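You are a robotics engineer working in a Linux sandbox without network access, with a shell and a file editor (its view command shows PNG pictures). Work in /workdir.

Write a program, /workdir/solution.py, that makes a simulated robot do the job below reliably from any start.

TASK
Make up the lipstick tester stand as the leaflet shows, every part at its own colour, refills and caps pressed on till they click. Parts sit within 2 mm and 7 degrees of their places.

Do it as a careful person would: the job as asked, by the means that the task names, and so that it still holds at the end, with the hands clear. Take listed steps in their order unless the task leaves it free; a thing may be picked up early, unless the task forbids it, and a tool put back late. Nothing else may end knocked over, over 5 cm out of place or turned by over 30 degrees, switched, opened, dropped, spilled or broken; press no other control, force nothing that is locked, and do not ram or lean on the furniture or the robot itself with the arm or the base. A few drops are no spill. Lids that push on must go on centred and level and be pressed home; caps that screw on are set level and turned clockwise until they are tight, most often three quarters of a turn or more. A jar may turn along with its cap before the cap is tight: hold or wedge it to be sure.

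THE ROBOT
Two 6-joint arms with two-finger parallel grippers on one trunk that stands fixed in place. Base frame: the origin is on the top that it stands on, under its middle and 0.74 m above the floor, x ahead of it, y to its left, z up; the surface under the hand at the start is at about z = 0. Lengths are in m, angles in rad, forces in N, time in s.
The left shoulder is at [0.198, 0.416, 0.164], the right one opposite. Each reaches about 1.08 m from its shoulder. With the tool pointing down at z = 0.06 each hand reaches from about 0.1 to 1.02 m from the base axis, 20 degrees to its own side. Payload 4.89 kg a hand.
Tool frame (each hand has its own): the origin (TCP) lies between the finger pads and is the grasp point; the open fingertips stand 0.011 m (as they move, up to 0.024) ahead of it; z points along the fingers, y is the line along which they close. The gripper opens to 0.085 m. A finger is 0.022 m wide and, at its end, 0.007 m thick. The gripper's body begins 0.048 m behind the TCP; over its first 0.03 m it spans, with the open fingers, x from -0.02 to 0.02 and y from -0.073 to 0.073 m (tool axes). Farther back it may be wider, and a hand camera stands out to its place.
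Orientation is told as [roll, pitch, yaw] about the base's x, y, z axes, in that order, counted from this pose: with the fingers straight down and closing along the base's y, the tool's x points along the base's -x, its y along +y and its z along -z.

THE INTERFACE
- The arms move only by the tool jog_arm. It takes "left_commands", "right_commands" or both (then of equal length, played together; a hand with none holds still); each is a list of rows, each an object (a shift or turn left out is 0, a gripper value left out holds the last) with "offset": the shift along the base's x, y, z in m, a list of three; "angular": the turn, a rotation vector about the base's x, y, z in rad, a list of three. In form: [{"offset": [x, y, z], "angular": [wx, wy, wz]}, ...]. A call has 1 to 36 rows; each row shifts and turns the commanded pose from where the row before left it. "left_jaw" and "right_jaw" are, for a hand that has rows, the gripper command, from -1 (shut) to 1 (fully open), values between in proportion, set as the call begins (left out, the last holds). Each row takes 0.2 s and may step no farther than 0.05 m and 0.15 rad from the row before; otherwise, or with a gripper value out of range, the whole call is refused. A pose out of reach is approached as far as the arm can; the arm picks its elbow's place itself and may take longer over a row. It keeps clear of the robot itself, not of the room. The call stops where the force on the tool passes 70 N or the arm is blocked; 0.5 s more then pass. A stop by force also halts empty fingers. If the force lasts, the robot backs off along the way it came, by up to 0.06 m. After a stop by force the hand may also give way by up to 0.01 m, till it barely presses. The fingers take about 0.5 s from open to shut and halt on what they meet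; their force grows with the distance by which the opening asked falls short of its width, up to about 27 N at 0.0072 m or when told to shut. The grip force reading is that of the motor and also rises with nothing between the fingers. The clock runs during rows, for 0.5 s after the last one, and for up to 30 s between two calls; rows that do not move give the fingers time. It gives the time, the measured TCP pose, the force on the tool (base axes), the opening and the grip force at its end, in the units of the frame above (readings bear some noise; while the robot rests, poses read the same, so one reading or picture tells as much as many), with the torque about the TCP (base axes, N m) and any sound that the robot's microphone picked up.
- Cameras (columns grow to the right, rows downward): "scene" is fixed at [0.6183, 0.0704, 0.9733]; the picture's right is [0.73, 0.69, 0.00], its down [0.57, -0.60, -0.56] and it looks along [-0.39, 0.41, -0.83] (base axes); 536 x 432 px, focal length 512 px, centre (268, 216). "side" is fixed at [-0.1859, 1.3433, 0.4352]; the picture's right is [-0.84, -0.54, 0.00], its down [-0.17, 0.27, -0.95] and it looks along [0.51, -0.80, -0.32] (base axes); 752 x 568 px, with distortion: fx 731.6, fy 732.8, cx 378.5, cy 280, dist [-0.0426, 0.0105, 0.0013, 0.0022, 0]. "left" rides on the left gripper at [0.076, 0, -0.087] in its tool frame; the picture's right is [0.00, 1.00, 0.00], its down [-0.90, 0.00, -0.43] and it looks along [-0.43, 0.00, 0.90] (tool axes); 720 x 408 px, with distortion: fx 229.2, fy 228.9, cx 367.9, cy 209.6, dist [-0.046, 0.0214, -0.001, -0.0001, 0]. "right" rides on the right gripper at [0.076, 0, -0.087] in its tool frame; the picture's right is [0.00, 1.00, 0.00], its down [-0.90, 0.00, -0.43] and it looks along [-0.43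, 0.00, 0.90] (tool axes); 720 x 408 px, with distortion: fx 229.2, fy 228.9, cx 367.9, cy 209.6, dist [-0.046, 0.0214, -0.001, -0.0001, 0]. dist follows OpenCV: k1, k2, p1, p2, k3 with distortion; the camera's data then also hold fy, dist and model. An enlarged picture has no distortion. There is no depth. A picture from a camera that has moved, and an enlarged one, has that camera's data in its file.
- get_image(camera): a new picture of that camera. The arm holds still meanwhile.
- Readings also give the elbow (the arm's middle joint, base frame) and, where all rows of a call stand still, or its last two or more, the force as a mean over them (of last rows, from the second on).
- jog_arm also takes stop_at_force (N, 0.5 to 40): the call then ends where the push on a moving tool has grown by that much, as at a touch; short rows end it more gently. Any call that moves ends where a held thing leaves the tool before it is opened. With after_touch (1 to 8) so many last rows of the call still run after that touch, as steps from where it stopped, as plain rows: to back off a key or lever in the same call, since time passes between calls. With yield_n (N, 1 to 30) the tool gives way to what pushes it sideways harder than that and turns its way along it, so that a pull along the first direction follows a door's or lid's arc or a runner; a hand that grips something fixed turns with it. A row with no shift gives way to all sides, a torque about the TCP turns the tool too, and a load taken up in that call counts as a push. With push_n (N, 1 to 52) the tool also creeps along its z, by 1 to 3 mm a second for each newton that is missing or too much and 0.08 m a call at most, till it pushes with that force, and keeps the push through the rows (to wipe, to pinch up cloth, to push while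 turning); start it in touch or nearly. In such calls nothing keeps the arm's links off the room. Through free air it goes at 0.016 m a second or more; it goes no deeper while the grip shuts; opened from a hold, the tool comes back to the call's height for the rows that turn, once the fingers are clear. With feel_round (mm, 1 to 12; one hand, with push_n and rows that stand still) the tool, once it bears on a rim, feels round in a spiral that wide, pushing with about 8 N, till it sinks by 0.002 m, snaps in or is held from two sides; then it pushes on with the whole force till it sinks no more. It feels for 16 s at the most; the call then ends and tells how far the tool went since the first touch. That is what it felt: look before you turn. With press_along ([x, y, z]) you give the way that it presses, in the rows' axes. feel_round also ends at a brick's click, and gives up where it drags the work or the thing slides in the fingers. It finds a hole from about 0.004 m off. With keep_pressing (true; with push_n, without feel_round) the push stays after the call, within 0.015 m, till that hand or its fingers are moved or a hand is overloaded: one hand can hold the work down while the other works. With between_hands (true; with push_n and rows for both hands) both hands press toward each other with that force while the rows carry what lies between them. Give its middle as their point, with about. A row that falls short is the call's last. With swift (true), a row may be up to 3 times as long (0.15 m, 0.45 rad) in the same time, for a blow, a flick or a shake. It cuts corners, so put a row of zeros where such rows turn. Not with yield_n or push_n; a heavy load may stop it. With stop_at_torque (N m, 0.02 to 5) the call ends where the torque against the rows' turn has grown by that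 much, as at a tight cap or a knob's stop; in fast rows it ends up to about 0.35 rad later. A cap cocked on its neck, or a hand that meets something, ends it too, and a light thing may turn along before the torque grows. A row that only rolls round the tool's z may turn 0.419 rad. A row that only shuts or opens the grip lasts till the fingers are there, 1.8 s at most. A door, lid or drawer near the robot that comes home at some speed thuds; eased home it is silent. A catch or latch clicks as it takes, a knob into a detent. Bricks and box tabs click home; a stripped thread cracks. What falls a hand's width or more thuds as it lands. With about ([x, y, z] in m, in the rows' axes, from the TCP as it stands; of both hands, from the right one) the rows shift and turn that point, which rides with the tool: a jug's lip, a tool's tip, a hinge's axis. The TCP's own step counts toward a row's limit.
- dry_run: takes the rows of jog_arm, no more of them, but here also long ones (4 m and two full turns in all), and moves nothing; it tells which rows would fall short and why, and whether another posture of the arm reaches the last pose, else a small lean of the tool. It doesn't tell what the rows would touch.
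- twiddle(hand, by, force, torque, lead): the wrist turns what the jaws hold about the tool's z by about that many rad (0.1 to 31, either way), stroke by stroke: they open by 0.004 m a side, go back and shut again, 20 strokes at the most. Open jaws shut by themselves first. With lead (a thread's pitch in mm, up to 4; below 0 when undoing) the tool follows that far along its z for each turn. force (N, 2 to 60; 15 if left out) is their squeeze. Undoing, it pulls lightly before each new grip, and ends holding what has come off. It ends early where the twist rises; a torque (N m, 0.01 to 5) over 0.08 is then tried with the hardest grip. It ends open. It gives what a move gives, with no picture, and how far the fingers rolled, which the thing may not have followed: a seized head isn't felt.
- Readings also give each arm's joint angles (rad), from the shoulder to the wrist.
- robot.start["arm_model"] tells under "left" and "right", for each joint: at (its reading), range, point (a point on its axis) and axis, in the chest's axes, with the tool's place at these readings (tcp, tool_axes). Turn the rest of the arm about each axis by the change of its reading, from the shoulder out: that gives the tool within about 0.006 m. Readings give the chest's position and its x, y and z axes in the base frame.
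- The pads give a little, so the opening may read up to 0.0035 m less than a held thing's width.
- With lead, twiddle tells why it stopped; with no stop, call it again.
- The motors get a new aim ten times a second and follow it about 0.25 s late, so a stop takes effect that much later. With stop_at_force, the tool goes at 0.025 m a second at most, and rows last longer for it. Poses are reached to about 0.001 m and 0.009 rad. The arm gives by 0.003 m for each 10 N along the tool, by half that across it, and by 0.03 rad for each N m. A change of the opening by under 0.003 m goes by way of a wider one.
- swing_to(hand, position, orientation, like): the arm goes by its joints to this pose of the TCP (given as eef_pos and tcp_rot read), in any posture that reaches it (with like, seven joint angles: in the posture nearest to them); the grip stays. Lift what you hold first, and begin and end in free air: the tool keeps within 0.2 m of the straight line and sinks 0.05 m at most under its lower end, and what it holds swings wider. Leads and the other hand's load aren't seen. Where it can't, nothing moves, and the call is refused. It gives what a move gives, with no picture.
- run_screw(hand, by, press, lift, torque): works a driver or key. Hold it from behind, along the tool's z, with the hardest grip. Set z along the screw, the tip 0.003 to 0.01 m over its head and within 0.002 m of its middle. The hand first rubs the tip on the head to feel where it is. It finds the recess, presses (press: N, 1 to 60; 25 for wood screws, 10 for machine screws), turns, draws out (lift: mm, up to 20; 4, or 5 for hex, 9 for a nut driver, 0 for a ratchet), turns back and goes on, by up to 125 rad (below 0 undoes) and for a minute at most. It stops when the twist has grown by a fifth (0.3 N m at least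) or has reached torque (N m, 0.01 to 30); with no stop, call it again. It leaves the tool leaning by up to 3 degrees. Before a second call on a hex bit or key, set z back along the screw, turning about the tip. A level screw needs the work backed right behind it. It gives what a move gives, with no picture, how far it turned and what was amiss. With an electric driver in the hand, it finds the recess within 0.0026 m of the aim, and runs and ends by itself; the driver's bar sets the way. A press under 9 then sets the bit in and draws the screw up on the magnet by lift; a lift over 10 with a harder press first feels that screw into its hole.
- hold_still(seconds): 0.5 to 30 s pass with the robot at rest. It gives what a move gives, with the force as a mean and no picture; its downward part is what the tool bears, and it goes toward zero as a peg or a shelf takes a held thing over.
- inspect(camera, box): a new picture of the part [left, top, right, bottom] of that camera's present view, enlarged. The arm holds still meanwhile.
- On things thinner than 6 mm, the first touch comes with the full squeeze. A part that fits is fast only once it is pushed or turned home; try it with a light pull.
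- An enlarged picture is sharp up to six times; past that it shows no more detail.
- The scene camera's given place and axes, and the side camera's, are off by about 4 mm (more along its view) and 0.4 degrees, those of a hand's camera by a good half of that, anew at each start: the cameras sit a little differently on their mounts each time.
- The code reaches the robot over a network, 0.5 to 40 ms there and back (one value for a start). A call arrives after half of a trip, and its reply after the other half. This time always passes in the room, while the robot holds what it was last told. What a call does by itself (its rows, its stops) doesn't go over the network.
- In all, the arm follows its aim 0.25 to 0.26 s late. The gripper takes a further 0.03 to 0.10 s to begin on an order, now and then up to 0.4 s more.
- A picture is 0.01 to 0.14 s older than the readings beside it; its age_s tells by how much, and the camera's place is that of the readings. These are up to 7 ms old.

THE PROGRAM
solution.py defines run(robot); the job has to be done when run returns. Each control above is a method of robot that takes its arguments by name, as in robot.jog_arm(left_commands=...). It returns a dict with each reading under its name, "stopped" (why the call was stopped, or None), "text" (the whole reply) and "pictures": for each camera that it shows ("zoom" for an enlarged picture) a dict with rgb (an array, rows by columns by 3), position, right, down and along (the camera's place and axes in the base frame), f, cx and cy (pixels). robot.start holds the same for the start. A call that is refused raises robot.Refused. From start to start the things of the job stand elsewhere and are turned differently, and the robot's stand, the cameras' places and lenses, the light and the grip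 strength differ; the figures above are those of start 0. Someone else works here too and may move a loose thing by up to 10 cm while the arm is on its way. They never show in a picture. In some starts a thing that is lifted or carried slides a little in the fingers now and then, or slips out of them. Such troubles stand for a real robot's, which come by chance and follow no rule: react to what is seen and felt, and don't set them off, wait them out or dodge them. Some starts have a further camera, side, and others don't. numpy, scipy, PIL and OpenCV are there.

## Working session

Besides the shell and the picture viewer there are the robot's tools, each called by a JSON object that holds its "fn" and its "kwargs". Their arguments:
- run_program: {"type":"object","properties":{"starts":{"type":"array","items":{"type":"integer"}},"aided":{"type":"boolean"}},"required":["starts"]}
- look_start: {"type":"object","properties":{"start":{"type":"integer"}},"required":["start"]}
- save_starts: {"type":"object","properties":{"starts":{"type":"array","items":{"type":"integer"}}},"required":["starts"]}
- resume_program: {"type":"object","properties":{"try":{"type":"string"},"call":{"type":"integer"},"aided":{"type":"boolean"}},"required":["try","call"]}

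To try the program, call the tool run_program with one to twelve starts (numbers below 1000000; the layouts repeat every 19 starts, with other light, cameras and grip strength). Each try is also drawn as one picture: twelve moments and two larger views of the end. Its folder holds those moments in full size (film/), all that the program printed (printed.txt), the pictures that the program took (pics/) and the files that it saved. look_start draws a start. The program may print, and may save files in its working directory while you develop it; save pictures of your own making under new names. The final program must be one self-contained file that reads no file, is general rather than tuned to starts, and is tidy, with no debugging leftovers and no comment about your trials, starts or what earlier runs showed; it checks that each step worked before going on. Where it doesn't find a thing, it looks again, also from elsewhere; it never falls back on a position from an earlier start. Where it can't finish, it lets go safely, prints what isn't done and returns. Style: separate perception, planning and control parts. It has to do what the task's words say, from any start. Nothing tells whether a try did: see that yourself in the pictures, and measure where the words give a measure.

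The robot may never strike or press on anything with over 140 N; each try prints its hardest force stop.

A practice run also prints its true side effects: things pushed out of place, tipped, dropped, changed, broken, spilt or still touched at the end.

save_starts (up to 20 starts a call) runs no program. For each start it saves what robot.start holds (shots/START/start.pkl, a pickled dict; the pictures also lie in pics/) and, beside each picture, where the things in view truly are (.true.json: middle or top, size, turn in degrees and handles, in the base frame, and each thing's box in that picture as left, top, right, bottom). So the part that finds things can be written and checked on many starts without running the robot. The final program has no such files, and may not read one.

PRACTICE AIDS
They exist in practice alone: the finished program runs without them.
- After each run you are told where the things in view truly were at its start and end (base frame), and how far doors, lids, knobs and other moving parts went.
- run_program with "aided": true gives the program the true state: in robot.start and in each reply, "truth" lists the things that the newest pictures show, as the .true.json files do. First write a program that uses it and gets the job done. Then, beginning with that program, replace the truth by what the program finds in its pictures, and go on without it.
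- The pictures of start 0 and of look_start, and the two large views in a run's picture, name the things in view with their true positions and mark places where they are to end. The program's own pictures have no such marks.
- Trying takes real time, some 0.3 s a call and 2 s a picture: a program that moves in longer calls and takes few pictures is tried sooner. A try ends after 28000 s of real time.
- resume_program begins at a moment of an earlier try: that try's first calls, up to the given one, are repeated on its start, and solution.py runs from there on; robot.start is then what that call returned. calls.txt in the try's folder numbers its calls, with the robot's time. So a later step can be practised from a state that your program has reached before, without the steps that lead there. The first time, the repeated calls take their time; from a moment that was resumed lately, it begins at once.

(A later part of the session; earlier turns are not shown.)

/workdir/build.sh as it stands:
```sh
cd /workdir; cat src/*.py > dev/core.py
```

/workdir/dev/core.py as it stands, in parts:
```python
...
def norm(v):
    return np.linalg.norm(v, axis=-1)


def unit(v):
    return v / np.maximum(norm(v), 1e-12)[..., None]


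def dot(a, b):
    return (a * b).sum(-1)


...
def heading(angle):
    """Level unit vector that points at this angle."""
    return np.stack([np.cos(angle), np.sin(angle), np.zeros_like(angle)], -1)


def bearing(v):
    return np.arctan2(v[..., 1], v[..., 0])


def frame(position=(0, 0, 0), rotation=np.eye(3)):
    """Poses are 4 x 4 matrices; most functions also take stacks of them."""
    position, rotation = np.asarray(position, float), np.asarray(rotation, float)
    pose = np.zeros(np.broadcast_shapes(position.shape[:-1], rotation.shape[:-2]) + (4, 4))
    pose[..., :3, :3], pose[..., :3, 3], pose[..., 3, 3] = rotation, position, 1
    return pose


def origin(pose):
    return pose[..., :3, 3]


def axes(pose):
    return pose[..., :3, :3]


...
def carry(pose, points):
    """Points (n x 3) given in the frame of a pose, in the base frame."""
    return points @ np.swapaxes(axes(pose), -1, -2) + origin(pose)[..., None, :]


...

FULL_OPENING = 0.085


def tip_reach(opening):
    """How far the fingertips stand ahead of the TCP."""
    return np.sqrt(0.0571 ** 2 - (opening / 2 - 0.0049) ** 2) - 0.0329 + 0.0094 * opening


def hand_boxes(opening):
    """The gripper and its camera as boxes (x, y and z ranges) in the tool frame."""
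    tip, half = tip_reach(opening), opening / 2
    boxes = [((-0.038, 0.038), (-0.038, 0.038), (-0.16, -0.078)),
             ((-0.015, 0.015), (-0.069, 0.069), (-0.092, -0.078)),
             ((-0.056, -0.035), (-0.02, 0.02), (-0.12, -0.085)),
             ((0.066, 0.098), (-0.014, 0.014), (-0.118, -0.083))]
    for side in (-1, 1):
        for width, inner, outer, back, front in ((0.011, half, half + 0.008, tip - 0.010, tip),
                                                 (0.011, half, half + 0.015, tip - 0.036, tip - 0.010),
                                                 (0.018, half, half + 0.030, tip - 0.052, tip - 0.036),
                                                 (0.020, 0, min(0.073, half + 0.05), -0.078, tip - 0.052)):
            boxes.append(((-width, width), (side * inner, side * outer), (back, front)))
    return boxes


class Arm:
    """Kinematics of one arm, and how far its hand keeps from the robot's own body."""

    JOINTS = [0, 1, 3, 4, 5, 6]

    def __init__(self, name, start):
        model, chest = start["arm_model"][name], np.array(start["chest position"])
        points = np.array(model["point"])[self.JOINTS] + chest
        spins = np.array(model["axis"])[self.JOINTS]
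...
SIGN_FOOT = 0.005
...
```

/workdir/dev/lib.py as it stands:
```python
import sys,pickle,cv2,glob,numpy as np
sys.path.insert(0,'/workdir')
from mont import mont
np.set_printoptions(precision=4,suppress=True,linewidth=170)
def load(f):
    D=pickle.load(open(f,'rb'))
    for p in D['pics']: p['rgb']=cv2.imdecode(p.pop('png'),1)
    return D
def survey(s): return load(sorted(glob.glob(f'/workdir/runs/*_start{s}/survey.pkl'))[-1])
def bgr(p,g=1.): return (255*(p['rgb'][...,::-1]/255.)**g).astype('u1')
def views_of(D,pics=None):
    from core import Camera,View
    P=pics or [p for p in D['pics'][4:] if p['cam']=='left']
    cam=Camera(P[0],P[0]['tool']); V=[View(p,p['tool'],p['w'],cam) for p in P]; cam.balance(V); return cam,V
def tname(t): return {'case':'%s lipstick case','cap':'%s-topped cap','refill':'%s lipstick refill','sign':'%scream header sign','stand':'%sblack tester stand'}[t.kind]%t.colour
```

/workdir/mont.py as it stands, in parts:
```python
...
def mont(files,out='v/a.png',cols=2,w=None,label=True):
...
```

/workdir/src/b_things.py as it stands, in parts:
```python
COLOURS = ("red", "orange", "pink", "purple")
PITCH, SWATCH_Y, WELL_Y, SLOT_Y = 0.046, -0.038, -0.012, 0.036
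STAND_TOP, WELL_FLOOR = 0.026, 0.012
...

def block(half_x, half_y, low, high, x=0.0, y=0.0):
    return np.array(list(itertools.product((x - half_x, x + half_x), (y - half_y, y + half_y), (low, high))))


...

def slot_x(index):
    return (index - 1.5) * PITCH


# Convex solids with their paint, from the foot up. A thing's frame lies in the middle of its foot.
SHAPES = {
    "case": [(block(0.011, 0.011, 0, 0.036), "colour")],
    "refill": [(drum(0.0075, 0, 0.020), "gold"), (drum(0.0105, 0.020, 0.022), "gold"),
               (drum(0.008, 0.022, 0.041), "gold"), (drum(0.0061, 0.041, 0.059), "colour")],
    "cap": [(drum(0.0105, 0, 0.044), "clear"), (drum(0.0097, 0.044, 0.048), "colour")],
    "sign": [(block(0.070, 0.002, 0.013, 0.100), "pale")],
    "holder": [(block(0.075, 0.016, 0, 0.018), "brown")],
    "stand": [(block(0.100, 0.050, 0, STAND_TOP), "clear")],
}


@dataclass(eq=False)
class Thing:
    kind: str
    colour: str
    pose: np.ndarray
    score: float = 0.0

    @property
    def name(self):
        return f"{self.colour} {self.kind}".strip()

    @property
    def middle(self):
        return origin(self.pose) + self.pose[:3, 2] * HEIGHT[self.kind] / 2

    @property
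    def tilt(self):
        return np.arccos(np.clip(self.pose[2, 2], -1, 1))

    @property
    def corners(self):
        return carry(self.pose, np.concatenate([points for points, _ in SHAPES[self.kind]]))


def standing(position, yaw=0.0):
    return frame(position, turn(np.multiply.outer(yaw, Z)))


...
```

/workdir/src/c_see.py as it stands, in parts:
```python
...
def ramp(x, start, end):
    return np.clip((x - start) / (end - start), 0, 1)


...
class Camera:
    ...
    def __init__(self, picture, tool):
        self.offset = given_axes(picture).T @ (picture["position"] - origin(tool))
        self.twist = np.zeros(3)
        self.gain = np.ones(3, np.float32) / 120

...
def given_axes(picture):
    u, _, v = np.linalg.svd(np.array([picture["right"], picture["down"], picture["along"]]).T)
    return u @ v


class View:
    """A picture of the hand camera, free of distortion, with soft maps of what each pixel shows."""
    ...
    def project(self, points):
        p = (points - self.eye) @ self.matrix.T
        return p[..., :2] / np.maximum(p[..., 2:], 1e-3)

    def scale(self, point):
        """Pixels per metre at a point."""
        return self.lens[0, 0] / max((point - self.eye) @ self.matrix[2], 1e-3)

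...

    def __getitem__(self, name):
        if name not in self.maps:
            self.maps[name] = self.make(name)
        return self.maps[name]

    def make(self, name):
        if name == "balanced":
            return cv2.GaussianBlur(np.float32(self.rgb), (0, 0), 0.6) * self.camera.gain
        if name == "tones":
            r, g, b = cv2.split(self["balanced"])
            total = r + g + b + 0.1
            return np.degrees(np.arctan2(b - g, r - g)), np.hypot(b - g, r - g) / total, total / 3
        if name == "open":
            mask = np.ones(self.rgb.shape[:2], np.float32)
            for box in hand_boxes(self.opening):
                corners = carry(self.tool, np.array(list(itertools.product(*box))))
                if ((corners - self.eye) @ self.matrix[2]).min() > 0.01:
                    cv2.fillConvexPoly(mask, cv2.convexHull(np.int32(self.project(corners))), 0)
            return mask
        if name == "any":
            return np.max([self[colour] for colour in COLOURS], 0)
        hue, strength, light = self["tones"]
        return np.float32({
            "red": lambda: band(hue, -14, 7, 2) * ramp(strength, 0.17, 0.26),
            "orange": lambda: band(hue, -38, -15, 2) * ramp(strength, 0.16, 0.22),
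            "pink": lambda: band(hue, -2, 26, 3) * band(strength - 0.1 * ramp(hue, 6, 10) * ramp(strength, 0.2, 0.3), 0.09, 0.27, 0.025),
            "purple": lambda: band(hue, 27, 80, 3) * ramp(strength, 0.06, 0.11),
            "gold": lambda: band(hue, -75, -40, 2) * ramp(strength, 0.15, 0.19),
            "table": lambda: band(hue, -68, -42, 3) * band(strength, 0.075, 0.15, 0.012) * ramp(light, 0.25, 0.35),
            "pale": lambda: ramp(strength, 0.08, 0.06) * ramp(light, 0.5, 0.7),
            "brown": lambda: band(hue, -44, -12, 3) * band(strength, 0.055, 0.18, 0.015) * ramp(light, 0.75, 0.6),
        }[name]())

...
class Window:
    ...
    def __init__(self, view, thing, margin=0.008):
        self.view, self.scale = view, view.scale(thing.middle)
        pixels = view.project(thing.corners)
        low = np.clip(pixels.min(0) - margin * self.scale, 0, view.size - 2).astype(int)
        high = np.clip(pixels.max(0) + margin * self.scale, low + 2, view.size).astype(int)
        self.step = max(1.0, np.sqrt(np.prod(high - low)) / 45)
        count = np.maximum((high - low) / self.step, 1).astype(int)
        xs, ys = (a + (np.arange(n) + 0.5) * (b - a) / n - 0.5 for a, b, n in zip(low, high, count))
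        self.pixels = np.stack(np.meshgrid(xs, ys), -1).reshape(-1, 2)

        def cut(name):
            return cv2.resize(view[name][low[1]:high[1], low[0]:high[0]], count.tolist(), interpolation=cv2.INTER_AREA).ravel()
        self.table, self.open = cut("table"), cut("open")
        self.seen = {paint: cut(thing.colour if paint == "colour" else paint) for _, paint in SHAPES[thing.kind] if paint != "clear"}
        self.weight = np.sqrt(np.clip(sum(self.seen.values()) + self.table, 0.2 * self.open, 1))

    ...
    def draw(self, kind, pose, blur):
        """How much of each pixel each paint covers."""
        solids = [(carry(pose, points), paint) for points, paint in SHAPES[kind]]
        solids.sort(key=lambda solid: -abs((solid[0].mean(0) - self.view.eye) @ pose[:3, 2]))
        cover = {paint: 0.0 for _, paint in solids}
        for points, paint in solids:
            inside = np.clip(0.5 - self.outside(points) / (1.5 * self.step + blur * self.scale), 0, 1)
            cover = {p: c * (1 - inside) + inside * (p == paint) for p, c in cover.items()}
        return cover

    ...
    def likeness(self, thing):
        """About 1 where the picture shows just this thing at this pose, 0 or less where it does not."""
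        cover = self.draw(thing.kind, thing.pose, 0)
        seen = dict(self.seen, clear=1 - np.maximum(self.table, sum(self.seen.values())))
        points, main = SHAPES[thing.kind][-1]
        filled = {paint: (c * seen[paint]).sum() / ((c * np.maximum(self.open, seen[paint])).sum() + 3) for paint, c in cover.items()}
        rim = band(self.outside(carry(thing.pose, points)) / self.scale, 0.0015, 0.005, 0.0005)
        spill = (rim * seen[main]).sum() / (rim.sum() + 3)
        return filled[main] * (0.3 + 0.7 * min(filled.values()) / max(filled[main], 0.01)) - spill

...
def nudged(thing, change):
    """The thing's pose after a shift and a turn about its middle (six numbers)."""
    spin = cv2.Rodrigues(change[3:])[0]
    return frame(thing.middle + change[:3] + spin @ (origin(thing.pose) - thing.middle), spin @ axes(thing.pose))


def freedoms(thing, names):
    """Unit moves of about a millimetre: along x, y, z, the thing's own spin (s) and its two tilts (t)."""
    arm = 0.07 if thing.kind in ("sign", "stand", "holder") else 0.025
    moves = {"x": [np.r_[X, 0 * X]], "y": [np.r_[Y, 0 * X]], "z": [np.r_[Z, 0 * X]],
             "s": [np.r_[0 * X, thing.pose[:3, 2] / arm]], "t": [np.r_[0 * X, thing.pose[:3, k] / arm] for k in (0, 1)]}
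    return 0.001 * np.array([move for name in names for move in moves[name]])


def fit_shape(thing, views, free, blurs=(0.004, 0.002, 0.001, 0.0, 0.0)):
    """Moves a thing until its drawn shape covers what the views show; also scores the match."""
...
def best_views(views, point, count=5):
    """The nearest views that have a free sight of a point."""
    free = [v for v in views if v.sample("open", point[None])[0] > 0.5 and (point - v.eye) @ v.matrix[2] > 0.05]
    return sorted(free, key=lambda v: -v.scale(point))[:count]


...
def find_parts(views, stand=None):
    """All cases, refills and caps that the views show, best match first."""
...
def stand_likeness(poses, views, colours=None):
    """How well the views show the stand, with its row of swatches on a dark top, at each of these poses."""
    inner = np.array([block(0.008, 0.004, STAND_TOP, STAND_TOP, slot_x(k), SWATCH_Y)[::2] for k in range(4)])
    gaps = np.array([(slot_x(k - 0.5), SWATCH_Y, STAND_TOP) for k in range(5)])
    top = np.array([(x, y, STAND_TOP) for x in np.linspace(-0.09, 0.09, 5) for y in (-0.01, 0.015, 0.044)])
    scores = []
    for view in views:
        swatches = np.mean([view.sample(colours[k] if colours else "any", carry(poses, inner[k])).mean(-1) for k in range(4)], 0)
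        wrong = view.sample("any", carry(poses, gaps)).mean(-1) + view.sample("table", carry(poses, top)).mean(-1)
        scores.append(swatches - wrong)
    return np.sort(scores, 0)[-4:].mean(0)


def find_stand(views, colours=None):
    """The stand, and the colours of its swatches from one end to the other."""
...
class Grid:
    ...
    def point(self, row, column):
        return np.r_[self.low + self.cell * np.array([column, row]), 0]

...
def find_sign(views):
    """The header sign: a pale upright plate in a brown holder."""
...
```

View /workdir/v/a.png

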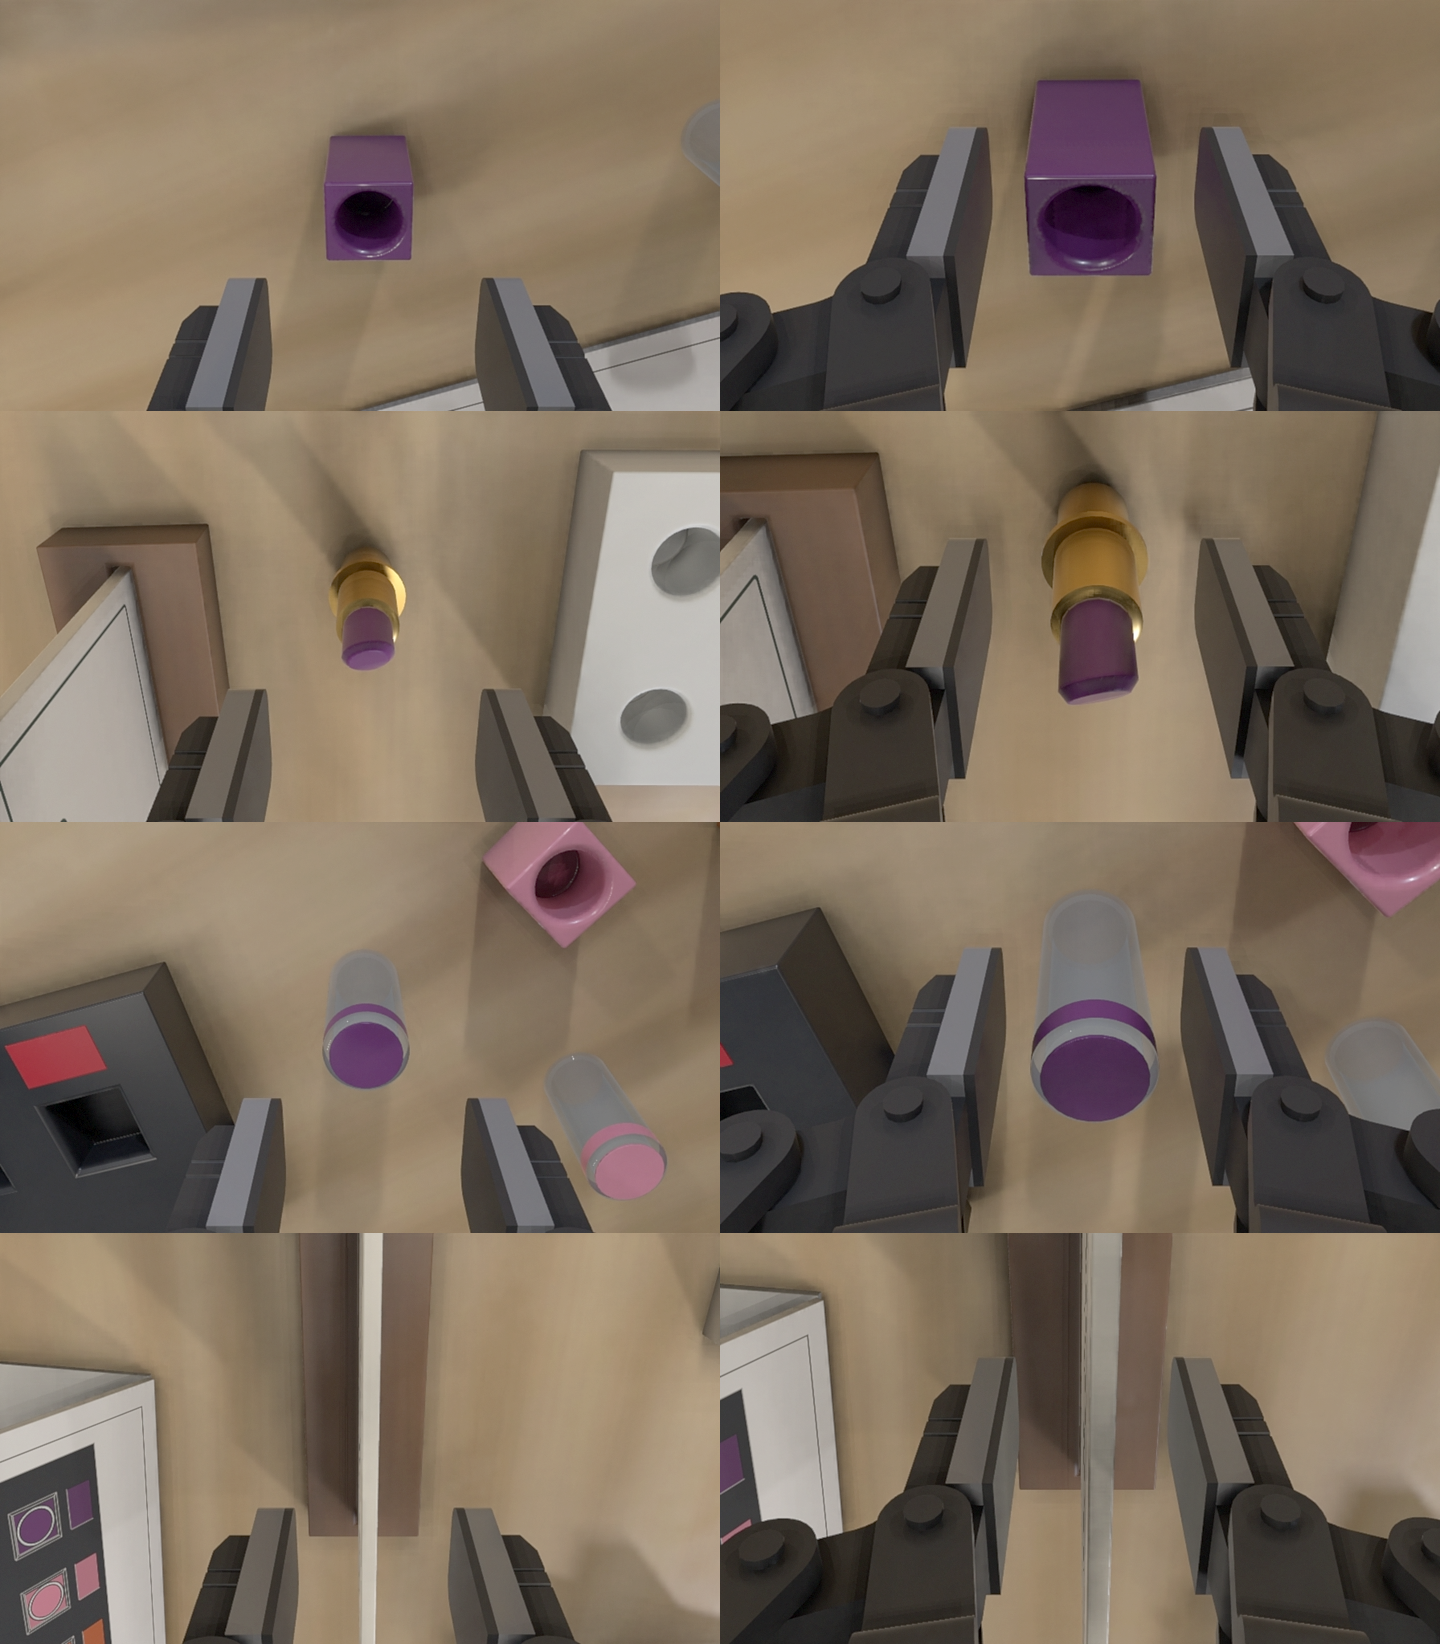

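```bash
cd /workdir && python - <<'E'
import re
s=open('src/b_things.py').read()
a=s.index('def block('); b=s.index('@dataclass')
s=s[:a]+'''def slot_x(index):
    return (index - 1.5) * PITCH


def square(half_x, half_y, x=0.0, y=0.0):
    return np.array([(x + a * half_x, y + b * half_y, 0) for a, b in ((1, 1), (-1, 1), (-1, -1), (1, -1))])


def circle(radius):
    return radius * heading(np.arange(32) * np.pi / 16)


class Prism:
    """A convex ring drawn up along z, with the paint of its side and of its ends."""

    def __init__(self, ring, low, high, side=None, ends=None):
        self.ring, self.low, self.high, self.side, self.ends = ring, low, high, side, ends
        self.points = np.concatenate([ring + low * Z, ring + high * Z])
        self.outward = unit(np.cross(np.roll(ring, -1, 0) - ring, Z))
        self.normals, self.bounds = np.r_[self.outward, [-Z, Z]], np.r_[dot(self.outward, ring), -low, high]

    def hides(self, eye, points, margin):
        """Whether the solid, grown by a margin, stands between the eye and each point."""
        start, end = self.normals @ eye - self.bounds - margin, points @ self.normals.T - self.bounds - margin
        share = start / np.where(start == end, 1e-12, start - end)
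        enter = np.where(start > 0, np.where(end < 0, share, 2), 0).max(1)
        leave = np.where(end > 0, np.where(start < 0, share, -1), 1).min(1)
        return enter < leave

    def edges(self, eye):
        """The edges that face the eye: start, end, a direction into the painted face (or 0) and its paint."""
        ring, ahead = self.ring, np.roll(self.ring, -1, 0)
        facing = (dot(eye - ring, self.outward) > 0) & bool(self.side)
        found = []
        for level, up in ((self.high, 1), (self.low, -1)):
            end_seen = bool(self.ends) and up * (eye[2] - level) > 0
            for k in np.flatnonzero(facing | end_seen):
                inward = 0 * Z if facing[k] and end_seen else -up * Z if facing[k] else -self.outward[k]
                found.append((ring[k] + level * Z, ahead[k] + level * Z, inward))
        for k in np.flatnonzero(facing != np.roll(facing, 1)):
            found.append((ring[k] + self.low * Z, ring[k] + self.high * Z, unit(ring.mean(0) - ring[k])))
        return np.array(found).reshape(-1, 3, 3)


# The things as convex solids, from the foot up. A thing's frame lies in the middle of its foot.
SHAPES = {
    "case": [Prism(square(0.011, 0.011), 0, 0.036, "colour", "colour")],
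    "refill": [Prism(circle(0.0075), 0, 0.020, "gold", "gold"), Prism(circle(0.0105), 0.020, 0.022, "gold", "gold"),
               Prism(circle(0.008), 0.022, 0.041, "gold", "gold"), Prism(circle(0.0061), 0.041, 0.059, "colour")],
    "cap": [Prism(circle(0.0105), 0, 0.044, "clear"), Prism(circle(0.0097), 0.044, 0.048, "colour")],
    "sign": [Prism(square(0.070, 0.002), 0, 0.100, "pale", "pale")],
    "holder": [Prism(square(0.075, 0.016), 0, 0.018, "brown", "brown")],
    "stand": [Prism(square(0.100, 0.050), 0, STAND_TOP, "clear", "clear")],
}

# The solids and painted faces whose edges show sharply in a close picture.
OUTLINES = {
    "case": SHAPES["case"],
    "refill": SHAPES["refill"],
    "cap": [Prism(circle(0.0105), 0, 0.041, "clear"), Prism(circle(0.0106), 0.041, 0.045, "colour"),
            Prism(circle(0.0092), 0.048, 0.048, None, "colour")],
    "sign": SHAPES["sign"],
    "stand": [Prism(square(0.012, 0.007, slot_x(k), SWATCH_Y), STAND_TOP, STAND_TOP, None, "any") for k in range(4)]
             + [Prism(square(0.100, 0.050), STAND_TOP, STAND_TOP, None, "clear")],
}


'''+s[b:]
s=s.replace("np.concatenate([points for points, _ in SHAPES[self.kind]])","np.concatenate([solid.points for solid in SHAPES[self.kind]])")
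open('src/b_things.py','w').write(s)
s=open('src/c_see.py').read()
s=s.replace('''self.seen = {paint: cut(thing.colour if paint == "colour" else paint) for _, paint in SHAPES[thing.kind] if paint != "clear"}''','''self.seen = {s.side: cut(thing.colour if s.side == "colour" else s.side) for s in SHAPES[thing.kind] if s.side != "clear"}''')
s=s.replace("solids = [(carry(pose, points), paint) for points, paint in SHAPES[kind]]","solids = [(carry(pose, solid.points), solid.side) for solid in SHAPES[kind]]")
s=s.replace("points, main = SHAPES[thing.kind][-1]","points, main = SHAPES[thing.kind][-1].points, SHAPES[thing.kind][-1].side")
s=s.replace("np.array([block(0.008, 0.004, STAND_TOP, STAND_TOP, slot_x(k), SWATCH_Y)[::2] for k in range(4)])","np.array([square(0.008, 0.004, slot_x(k), SWATCH_Y) + STAND_TOP * Z for k in range(4)])")
open('src/c_see.py','w').write(s)
E
cat > src/d_fine.py <<'E'


class Edges:
    """Points on the visible edges of a thing in one view, each with the place where the picture has that edge."""

    def __init__(self, thing, view, reach, others=()):
        self.view = view
        eye = carry(np.linalg.inv(thing.pose), view.eye[None])[0]
        points, ways, inward, paints = [], [], [], []
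        for solid in OUTLINES[thing.kind]:
            for start, end, into in solid.edges(eye):
                count = int(np.clip(norm(end - start) / 0.0015, 1, 24))
                for share in (np.arange(count) + 1) / (count + 1):
                    points.append(start + share * (end - start))
                    ways.append(unit(end - start))
                    inward.append(into)
                    paints.append((solid.side or solid.ends).replace("colour", thing.colour))
        points, ways, inward, paints = map(np.array, (points, ways, inward, paints))
        places = carry(thing.pose, points)
        pixels = view.project(places)
        keep = ((pixels > 4) & (pixels < view.size - 5)).all(1) & ~view.behind_hand(places) & (places[:, 2] > -0.003)
        for solid in SHAPES[thing.kind] if thing.kind == "refill" else ():
            keep &= ~solid.hides(eye, points, -0.0002)
        for other in others:
            keep &= ~other.hides(view.eye, places, 0.001)
        if thing.kind == "refill":
            keep &= points[:, 2] < 0.054
        self.points, self.paints, pixels, places = points[keep], paints[keep], pixels[keep], places[keep]
        way, into = (view.project(places + 1e-4 * v[keep] @ axes(thing.pose).T) - pixels for v in (ways, inward))
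        self.normals = unit(way)[:, ::-1] * (1, -1)
        self.normals *= np.where(dot(self.normals, into) > 0, -1, 1)[:, None]
        self.scale = view.scale(thing.middle)
        self.search(pixels, unit(way), norm(into) > 0, max(reach * self.scale, 1.5))

    def search(self, pixels, ways, sided, reach):
        """Looks along each normal for the strongest step that has the right paint on its inner side."""
        steps = np.arange(-np.ceil(reach) - 3, np.ceil(reach) + 3.1, 0.5)
        line = pixels[:, None] + steps[:, None] * self.normals[:, None]

        def along_normals(name):
            strips = [cv2.remap(self.view[name], np.float32(line + side * ways[:, None]), None, cv2.INTER_LINEAR,
                                borderMode=cv2.BORDER_REPLICATE) for side in (-1.5, 0, 1.5)] if len(line) else [line[..., 0]]
            return np.mean(strips, 0)
        slope = ndimage.gaussian_filter1d(np.atleast_3d(along_normals("balanced")), 1.5, axis=1, order=1)
        strength = 2 * norm(slope)
        liking = np.ones_like(strength)
        for paint in set(self.paints[sided]) & {*COLOURS, "any", "pale"}:
            rows = sided & (self.paints == paint)
            cover = along_normals(paint)[rows]
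            liking[rows, 5:-5] = 0.1 + np.clip(cover[:, :-10] - cover[:, 10:], 0, 1)
        peaks = (strength >= np.roll(strength, 1, 1)) & (strength >= np.roll(strength, -1, 1)) & (abs(steps) <= reach)
        merit = peaks * np.sqrt(strength) * liking * np.exp(-(steps / reach) ** 2)
        rows, best = np.arange(len(pixels)), np.clip(merit.argmax(1), 1, len(steps) - 2)
        before, here, after = (strength[rows, best + k] for k in (-1, 0, 1))
        offsets = steps[best] + 0.25 * np.clip((after - before) / np.maximum(2 * here - before - after, 1e-6), -1, 1)
        self.targets = pixels + offsets[:, None] * self.normals
        self.trust = np.where(np.isin(self.paints, ("gold", "clear")), 0.4, 1.0)
        self.weights = self.trust * ramp(here, 0.008, 0.03) * np.minimum(liking[rows, best] + 0.1, 1) * (merit[rows, best] > 0)

    def errors(self, pose):
        """Distances from the thing's edges at this pose to those found, in units of their likely error."""
        return dot(self.view.project(carry(pose, self.points)) - self.targets, self.normals) / (0.3 + 0.00012 * self.scale)


def solve(errors, weights, count, priors):
    """Robust least squares for a few unknowns near zero, each held loosely by its prior spread."""
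    x = np.zeros(count)
    base = errors(x)
    slope = np.array([errors(0.1 * step) - base for step in np.eye(count)]) / 0.1
    for softness in (6, 4, 2.5, 1.5, 1.5, 1.5):
        w = weights / (1 + ((base + x @ slope) / softness) ** 2)
        x = -np.linalg.solve((slope * w) @ slope.T + np.diag(np.broadcast_to(priors, count) ** -2.0), (slope * w) @ base)
    return x


def fit_edges(thing, views, free, others=(), reaches=(0.002, 0.0012, 0.0007)):
    """Moves a thing until its edges lie on those in the views; its score is the share of them that do."""
    for reach in reaches:
        found = [Edges(thing, view, reach, others) for view in views]
        moves = freedoms(thing, free) if isinstance(free, str) else free

        def errors(x):
            return np.concatenate([edges.errors(nudged(thing, x @ moves)) for edges in found])
        weights = np.concatenate([edges.weights for edges in found])
        step = solve(errors, weights, len(moves), 2.0)
        score = (weights * (abs(errors(step)) < 2)).sum() / (sum(edges.trust.sum() for edges in found) + 3)
        thing = replace(thing, pose=nudged(thing, step @ moves), score=float(score))
    return thing


def calibrate(camera, stand, views, others=()):
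    """Finds the camera's true seat on the hand from views of the stand at rest; gives the stand's pose too."""
    for reach in (0.005, 0.003, 0.002, 0.001, 0.001):
        found = [Edges(stand, view, reach, others) for view in views]
        moves, offset, twist = freedoms(stand, "xys"), camera.offset, camera.twist

        def errors(x):
            camera.offset, camera.twist = offset + 0.001 * x[3:6], twist + 0.002 * x[6:]
            pose = nudged(stand, x[:3] @ moves)
            seat = np.r_[(camera.offset - camera.told) / 0.002, camera.twist / 0.004]
            return np.concatenate([edges.errors(pose) for edges in found] + [seat])
        step = solve(errors, np.concatenate([edges.weights for edges in found] + [np.full(6, 8.0)]), 9, 10.0)
        errors(step)
        stand = replace(stand, pose=nudged(stand, step[:3] @ moves))
    return stand
E
python - <<'E'
s=open('/workdir/src/c_see.py').read()
s=s.replace('''        self.offset = given_axes(picture).T @ (picture["position"] - origin(tool))
''','''        self.told = self.offset = given_axes(picture).T @ (picture["position"] - origin(tool))
''')
s=s.replace('''    def __getitem__(self, name):''','''    def behind_hand(self, points):
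        to_tool = np.linalg.inv(self.tool)
        eye, points = carry(to_tool, self.eye[None])[0], carry(to_tool, points)
        return np.any([solid.hides(eye, points, 0.001) for solid in hand_solids(self.opening)[1:]], 0)

    def __getitem__(self, name):''')
s=s.replace('''            for box in hand_boxes(self.opening):
                corners = carry(self.tool, np.array(list(itertools.product(*box))))
''','''            for solid in hand_solids(self.opening):
                corners = carry(self.tool, solid.points)
''')
open('/workdir/src/c_see.py','w').write(s)
s=open('/workdir/src/a_base.py').read()
a=s.index('def hand_boxes'); b=s.index('class Arm')
s=s[:a]+'''def hand_solids(opening):
    """The camera, the gripper's body and its fingers in the tool frame."""
    tip, half = tip_reach(opening), opening / 2
    solids = [Prism(square(0.016, 0.014, 0.082), -0.118, -0.083), Prism(circle(0.040, 12), -0.16, -0.078),
              Prism(square(0.015, 0.069), -0.092, -0.078), Prism(square(0.0105, 0.02, -0.0455), -0.12, -0.085)]
    for side in (-1, 1):
        for width, inner, outer, back, front in ((0.011, half, half + 0.008, tip - 0.010, tip),
                                                 (0.011, half, half + 0.015, tip - 0.036, tip - 0.010),
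                                                 (0.018, half + 0.004, half + 0.030, tip - 0.052, tip - 0.036),
                                                 (0.020, 0, min(0.073, half + 0.05), -0.078, tip - 0.060)):
            solids.append(Prism(square(width, (outer - inner) / 2, 0, side * (outer + inner) / 2), back, front))
    return solids


'''+s[b:]
t=open('/workdir/src/b_things.py').read()
a=t.index('def square('); b=t.index('# The things as convex')
blk=t[a:b].replace('''def circle(radius):
    return radius * heading(np.arange(32) * np.pi / 16)''','''def circle(radius, corners=32):
    return radius * heading(np.arange(corners) * 2 * np.pi / corners)''')
t=t[:a]+t[b:]
t=t.replace('''

def standing(''','''
    def hides(self, eye, points, margin):
        inside = carry(np.linalg.inv(self.pose), np.r_[eye[None], points])
        return np.any([solid.hides(inside[0], inside[1:], margin) for solid in SHAPES[self.kind]], 0)


def standing(''')
s=s.replace('FULL_OPENING = 0.085\n',blk+'FULL_OPENING = 0.085\n')
open('/workdir/src/a_base.py','w').write(s); open('/workdir/src/b_things.py','w').write(t)
E
sh build.sh; cat >> dev/lib.py <<'E'
def overlay(view,things,others=(),reach=0.001,k=1,crop=None,g=0.7):
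    from core import Edges,carry
    im=cv2.resize((255*(view.rgb[...,::-1]/255.)**g).astype('u1'),None,fx=k,fy=k,interpolation=cv2.INTER_CUBIC); allp=[]
    for t in things:
        e=Edges(t,view,reach,[o for o in others if o is not t]); P=view.project(carry(t.pose,e.points)); er=e.errors(t.pose); allp.append(view.project(t.corners))
        for p,w,r in zip(P,e.weights/e.trust,er):
            cv2.circle(im,tuple(np.int32(((p+.5)*k-.5)*16)),16,(0,255,0) if w>.4 and abs(r)<2 else (0,0,255),-1,cv2.LINE_AA,4)
    if crop:
        c=(np.concatenate(allp).min(0)+np.concatenate(allp).max(0))/2*k; x,y=np.clip(c-np.array(crop)/2,0,np.maximum(0,np.array(im.shape[1::-1])-crop)).astype(int); im=im[y:y+crop[1],x:x+crop[0]]
    return im
E
cat > dev/f1.py <<'E'
from lib import *
from core import *
import time
def old(r):
    P=pickle.load(open(f'/workdir/runs/{r}_start0/pics.pkl','rb'))
    for p in P:
        if p['rgb'].ndim==1: p['rgb']=cv2.imdecode(p['rgb'],1)
        if 'tool' in p: p['tool']=frame(*p['tool'])
    return P
if __name__=='__main__':
  D=survey(0); cam,V=views_of(D); stand,cols=find_stand(V)
  near=best_views(V,stand.middle,6)
  t=time.time(); s1=calibrate(cam,stand,near); print(time.time()-t,origin(s1.pose),np.degrees(bearing(s1.pose[:3,0])),(cam.offset-cam.told)*1e3,cam.twist*1e3)
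  W=[View(p,p['tool'],0.085,cam) for p in old('005')]
  for name,vs in(('zoom',W[1::2]),('wide',W[::2]),('all',W+near)):
    s2=calibrate(cam,s1,vs); print(name,origin(s2.pose),np.degrees(bearing(s2.pose[:3,0])),(cam.offset-cam.told)*1e3,cam.twist*1e3)
  for v in W+near:
    s=fit_edges(s2,[v],'xys'); print(((origin(s.pose)-origin(s2.pose))*1e3).round(2),np.degrees(bearing(s.pose[:3,0])).round(2),round(s.score,2))
  mont([overlay(v,[s2]) for v in W[1:8:2]+near[:2]],'/workdir/v/a.png')
E
cd dev; OMP_NUM_THREADS=1 python f1.py
```

```text
0.1897716522216797 [0.293  0.5798 0.    ] -104.66535924615039 [-4.0072  0.6538  1.316 ] [-3.8014  1.9169  2.4258]
zoom [0.293  0.5802 0.    ] -104.52300276485032 [-5.3238  0.7115  0.9853] [-2.0766  6.5994  0.611 ]
wide [0.2931 0.5802 0.    ] -104.48047865914454 [-5.7448  0.4666  1.0893] [-3.3512  9.3582  1.3957]
all [0.293  0.5802 0.    ] -104.66154952594574 [-4.879   0.3805  0.8714] [-3.8702  4.673   2.7313]
[ 0.02 -0.29  0.  ] -104.63 0.91
[-0.02  0.15  0.  ] -104.68 0.94
[ 0.08 -0.01  0.  ] -104.53 0.97
[-0.04  0.08  0.  ] -104.62 0.97
[0.   0.07 0.  ] -104.78 0.98
[-0.12 -0.03  0.  ] -104.76 0.98
[-0.09  0.16  0.  ] -104.68 0.99
[0.02 0.09 0.  ] -104.64 0.98
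[-0.12  0.22  0.  ] -104.61 0.99
[0.01 0.12 0.  ] -104.59 0.98
[ 0.32 -0.02  0.  ] -104.63 0.96
[ 0.28 -0.18  0.  ] -104.63 0.96
[-0.03 -0.12  0.  ] -104.64 0.98
[ 0.1  -0.17  0.  ] -104.66 0.97
[-0.16 -0.16  0.  ] -104.75 0.97
[ 0.37 -0.35  0.  ] -104.66 0.95
[-0.17  0.06  0.  ] -104.63 0.98
[0.04 0.07 0.  ] -104.57 0.97
[-0.3  -0.17  0.  ] -104.66 0.97
[-0.05 -0.07  0.  ] -104.53 0.98
```

```bash
cd /workdir/dev && cat > f2.py <<'E'
from f1 import *
D=survey(0); cam,V=views_of(D); stand,cols=find_stand(V)
near=best_views(V,stand.middle,6); s1=calibrate(cam,stand,near)
W=[View(p,p['tool'],0.085,cam) for p in old('005')]
s2=calibrate(cam,s1,W+near); print(cam.told,cam.offset)
parts={p.name:p for p in find_parts(V,s2)}; parts['sign']=find_sign(V)
P=old('006'); ims=[]
for i,name,w in((1,'purple case',.05),(2,'purple case',.04),(11,'purple refill',.05),(12,'purple refill',.04),(21,'purple cap',.05),(22,'purple cap',.04),(31,'sign',.04),(32,'sign',.03)):
    p=P[i]; v=View(p,p['tool'],w,cam); t=parts[name]; t=replace(t,pose=standing(origin(t.pose)*(1,1,0)+(SIGN_FOOT*Z if name=='sign' else 0),bearing(t.pose[:3,0])))
    a=fit_shape(t,[v],'xys' if t.kind in('case','sign') else 'xy'); b=fit_edges(a,[v],'xys' if t.kind in('case','sign') else 'xy')
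    print(name,origin(t.pose),origin(a.pose),origin(b.pose),round(a.score,2),round(b.score,2),np.degrees(bearing(b.pose[:3,0])).round(1), 'in tool',carry(np.linalg.inv(v.tool),origin(b.pose)[None])[0],v.lens[:2,2])
    im=overlay(v,[b])
    for s in hand_solids(w)[4:]:
        cv2.polylines(im,[cv2.convexHull(np.int32(v.project(carry(v.tool,s.points))))],True,(255,255,0),1)
    ims.append(im)
mont(ims,'/workdir/v/a.png')
E
OMP_NUM_THREADS=1 python f2.py
```

```text
[ 0.0015 -0.0313 -0.1117] [-0.0034 -0.0309 -0.1108]
purple case [0.4398 0.5681 0.    ] [0.4403 0.5673 0.    ] [0.4408 0.5671 0.    ] 0.91 0.84 67.0 in tool [-0.0011 -0.0001  0.1003] [359.5 210. ]
purple case [0.4398 0.5681 0.    ] [0.4401 0.5672 0.    ] [0.4407 0.5669 0.    ] 0.92 0.83 67.5 in tool [-0.0012 -0.0009  0.0408] [359.5  59.6]
purple refill [0.3674 0.2588 0.    ] [0.3681 0.2582 0.    ] [0.3679 0.2586 0.    ] 0.33 0.55 0.0 in tool [ 0.0001 -0.0004  0.1066] [359.5 210. ]
purple refill [0.3674 0.2588 0.    ] [0.3684 0.2581 0.    ] [0.3682 0.2583 0.    ] 0.19 0.59 0.0 in tool [0.0012 0.0001 0.0476] [359.5  59.6]
purple cap [0.3054 0.7366 0.    ] [0.305  0.7368 0.    ] [0.3063 0.736  0.    ] 0.78 0.83 0.0 in tool [-0.0003 -0.0014  0.1066] [359.5 210. ]
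purple cap [0.3054 0.7366 0.    ] [0.3045 0.7371 0.    ] [0.3062 0.736  0.    ] 0.75 0.85 0.0 in tool [-0.001  -0.0007  0.0465] [359.5  59.6]
sign [0.4333 0.3232 0.005 ] [0.4339 0.3232 0.005 ] [0.434  0.3218 0.005 ] 0.89 0.81 92.1 in tool [ 0.0034 -0.0005  0.1542] [359.5 210. ]
sign [0.4333 0.3232 0.005 ] [0.4342 0.3228 0.005 ] [0.4342 0.3245 0.005 ] 0.9 0.83 92.3 in tool [ 0.0001 -0.0002  0.0943] [359.5  59.6]
```

View /workdir/v/a.png

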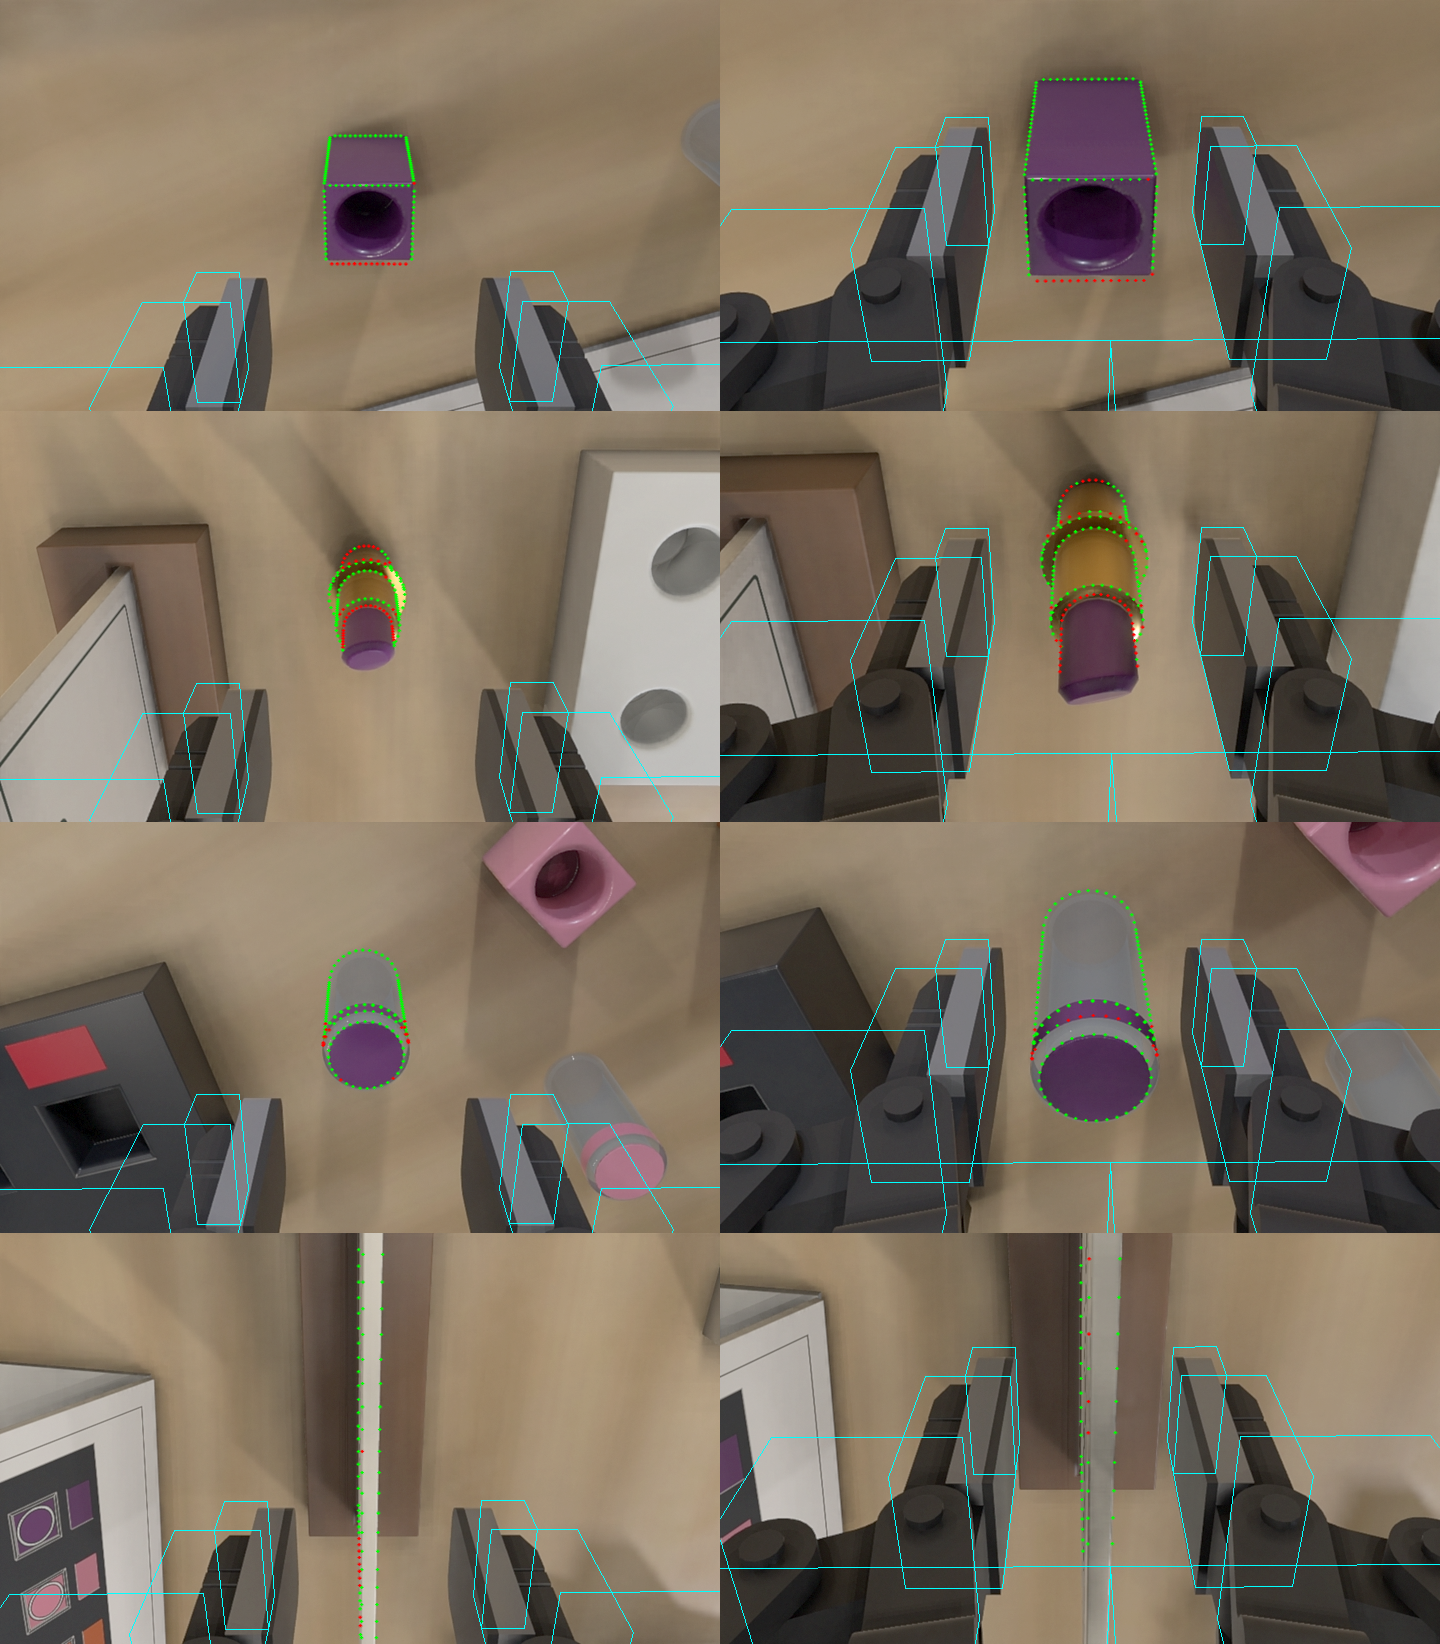

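```bash
cd /workdir/dev && cat > f3.py <<'E'
from f1 import *
import core
from scipy.optimize import minimize
D=survey(0); cam,V=views_of(D); stand,cols=find_stand(V)
near=best_views(V,stand.middle,6); s1=calibrate(cam,stand,near)
W=[View(p,p['tool'],0.085,cam) for p in old('005')]
s2=calibrate(cam,s1,W+near)
parts={p.name:p for p in find_parts(V,s2)}
P=old('006')
def mk(kind,d):
    d=np.array(d)/1000
    if kind=='case': return [Prism(square(d[0],d[0]),d[1],d[2],'colour','colour')]
    if kind=='cap': return [Prism(circle(d[0]),d[1],d[2],'clear'),Prism(circle(d[3]),d[2],d[4],'colour'),Prism(circle(d[5]),.048,.048,None,'colour')]
    return [Prism(circle(d[0]),d[1],d[2],'gold','gold'),Prism(circle(.0105),d[2],d[3],'gold','gold'),Prism(circle(d[4]),d[3],d[5],'gold','gold'),Prism(circle(d[6]),d[7],.059,'colour')]
for name,idx,d0 in(('purple case',(1,2),[11,.5,35.3]),('purple cap',(21,22),[10.5,0,41,10.6,44.5,9.2]),('purple refill',(11,12),[7.5,.5,20,22,8,41,6.1,42])):
    vs=[View(P[i],P[i]['tool'],.045,cam) for i in idx]; t=parts[name]; t=replace(t,pose=standing(origin(t.pose)*(1,1,0),bearing(t.pose[:3,0])))
    fr='xys' if t.kind=='case' else 'xy'; ts=[fit_edges(fit_shape(t,[v],fr),[v],fr) for v in vs]
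    def cost(d):
        core.OUTLINES[t.kind]=mk(t.kind,d); c=0
        if t.kind=='refill': core.SHAPES['refill']=core.OUTLINES['refill']
        for v,a in zip(vs,ts):
            b=fit_edges(a,[v],fr,reaches=(.0008,)); e=Edges(b,v,.0008); r=e.errors(b.pose); c-=(e.weights/(1+(r/1.)**2)).sum()/e.trust.sum()
        return c
    d=np.array(d0,float); best=cost(d)
    for st in(.5,.3,.15,.1):
      for rep in range(2):
        for k in range(len(d)):
            for sg in(1,-1):
                e=d.copy(); e[k]+=sg*st; c=cost(e)
                if c<best: best,d=c,e
    print(name,d.round(2),round(best,2),round(cost(d0),2))
E
OMP_NUM_THREADS=1 python f3.py
```

```text
purple case [11.   0.4 34.7] -1.58 -1.31
purple cap [10.65 -0.6  40.6  10.75 45.6   9.1 ] -1.55 -0.95
purple refill [ 7.7   1.85 19.75 21.85  8.   41.    6.1  42.5 ] -1.04 -0.93
```

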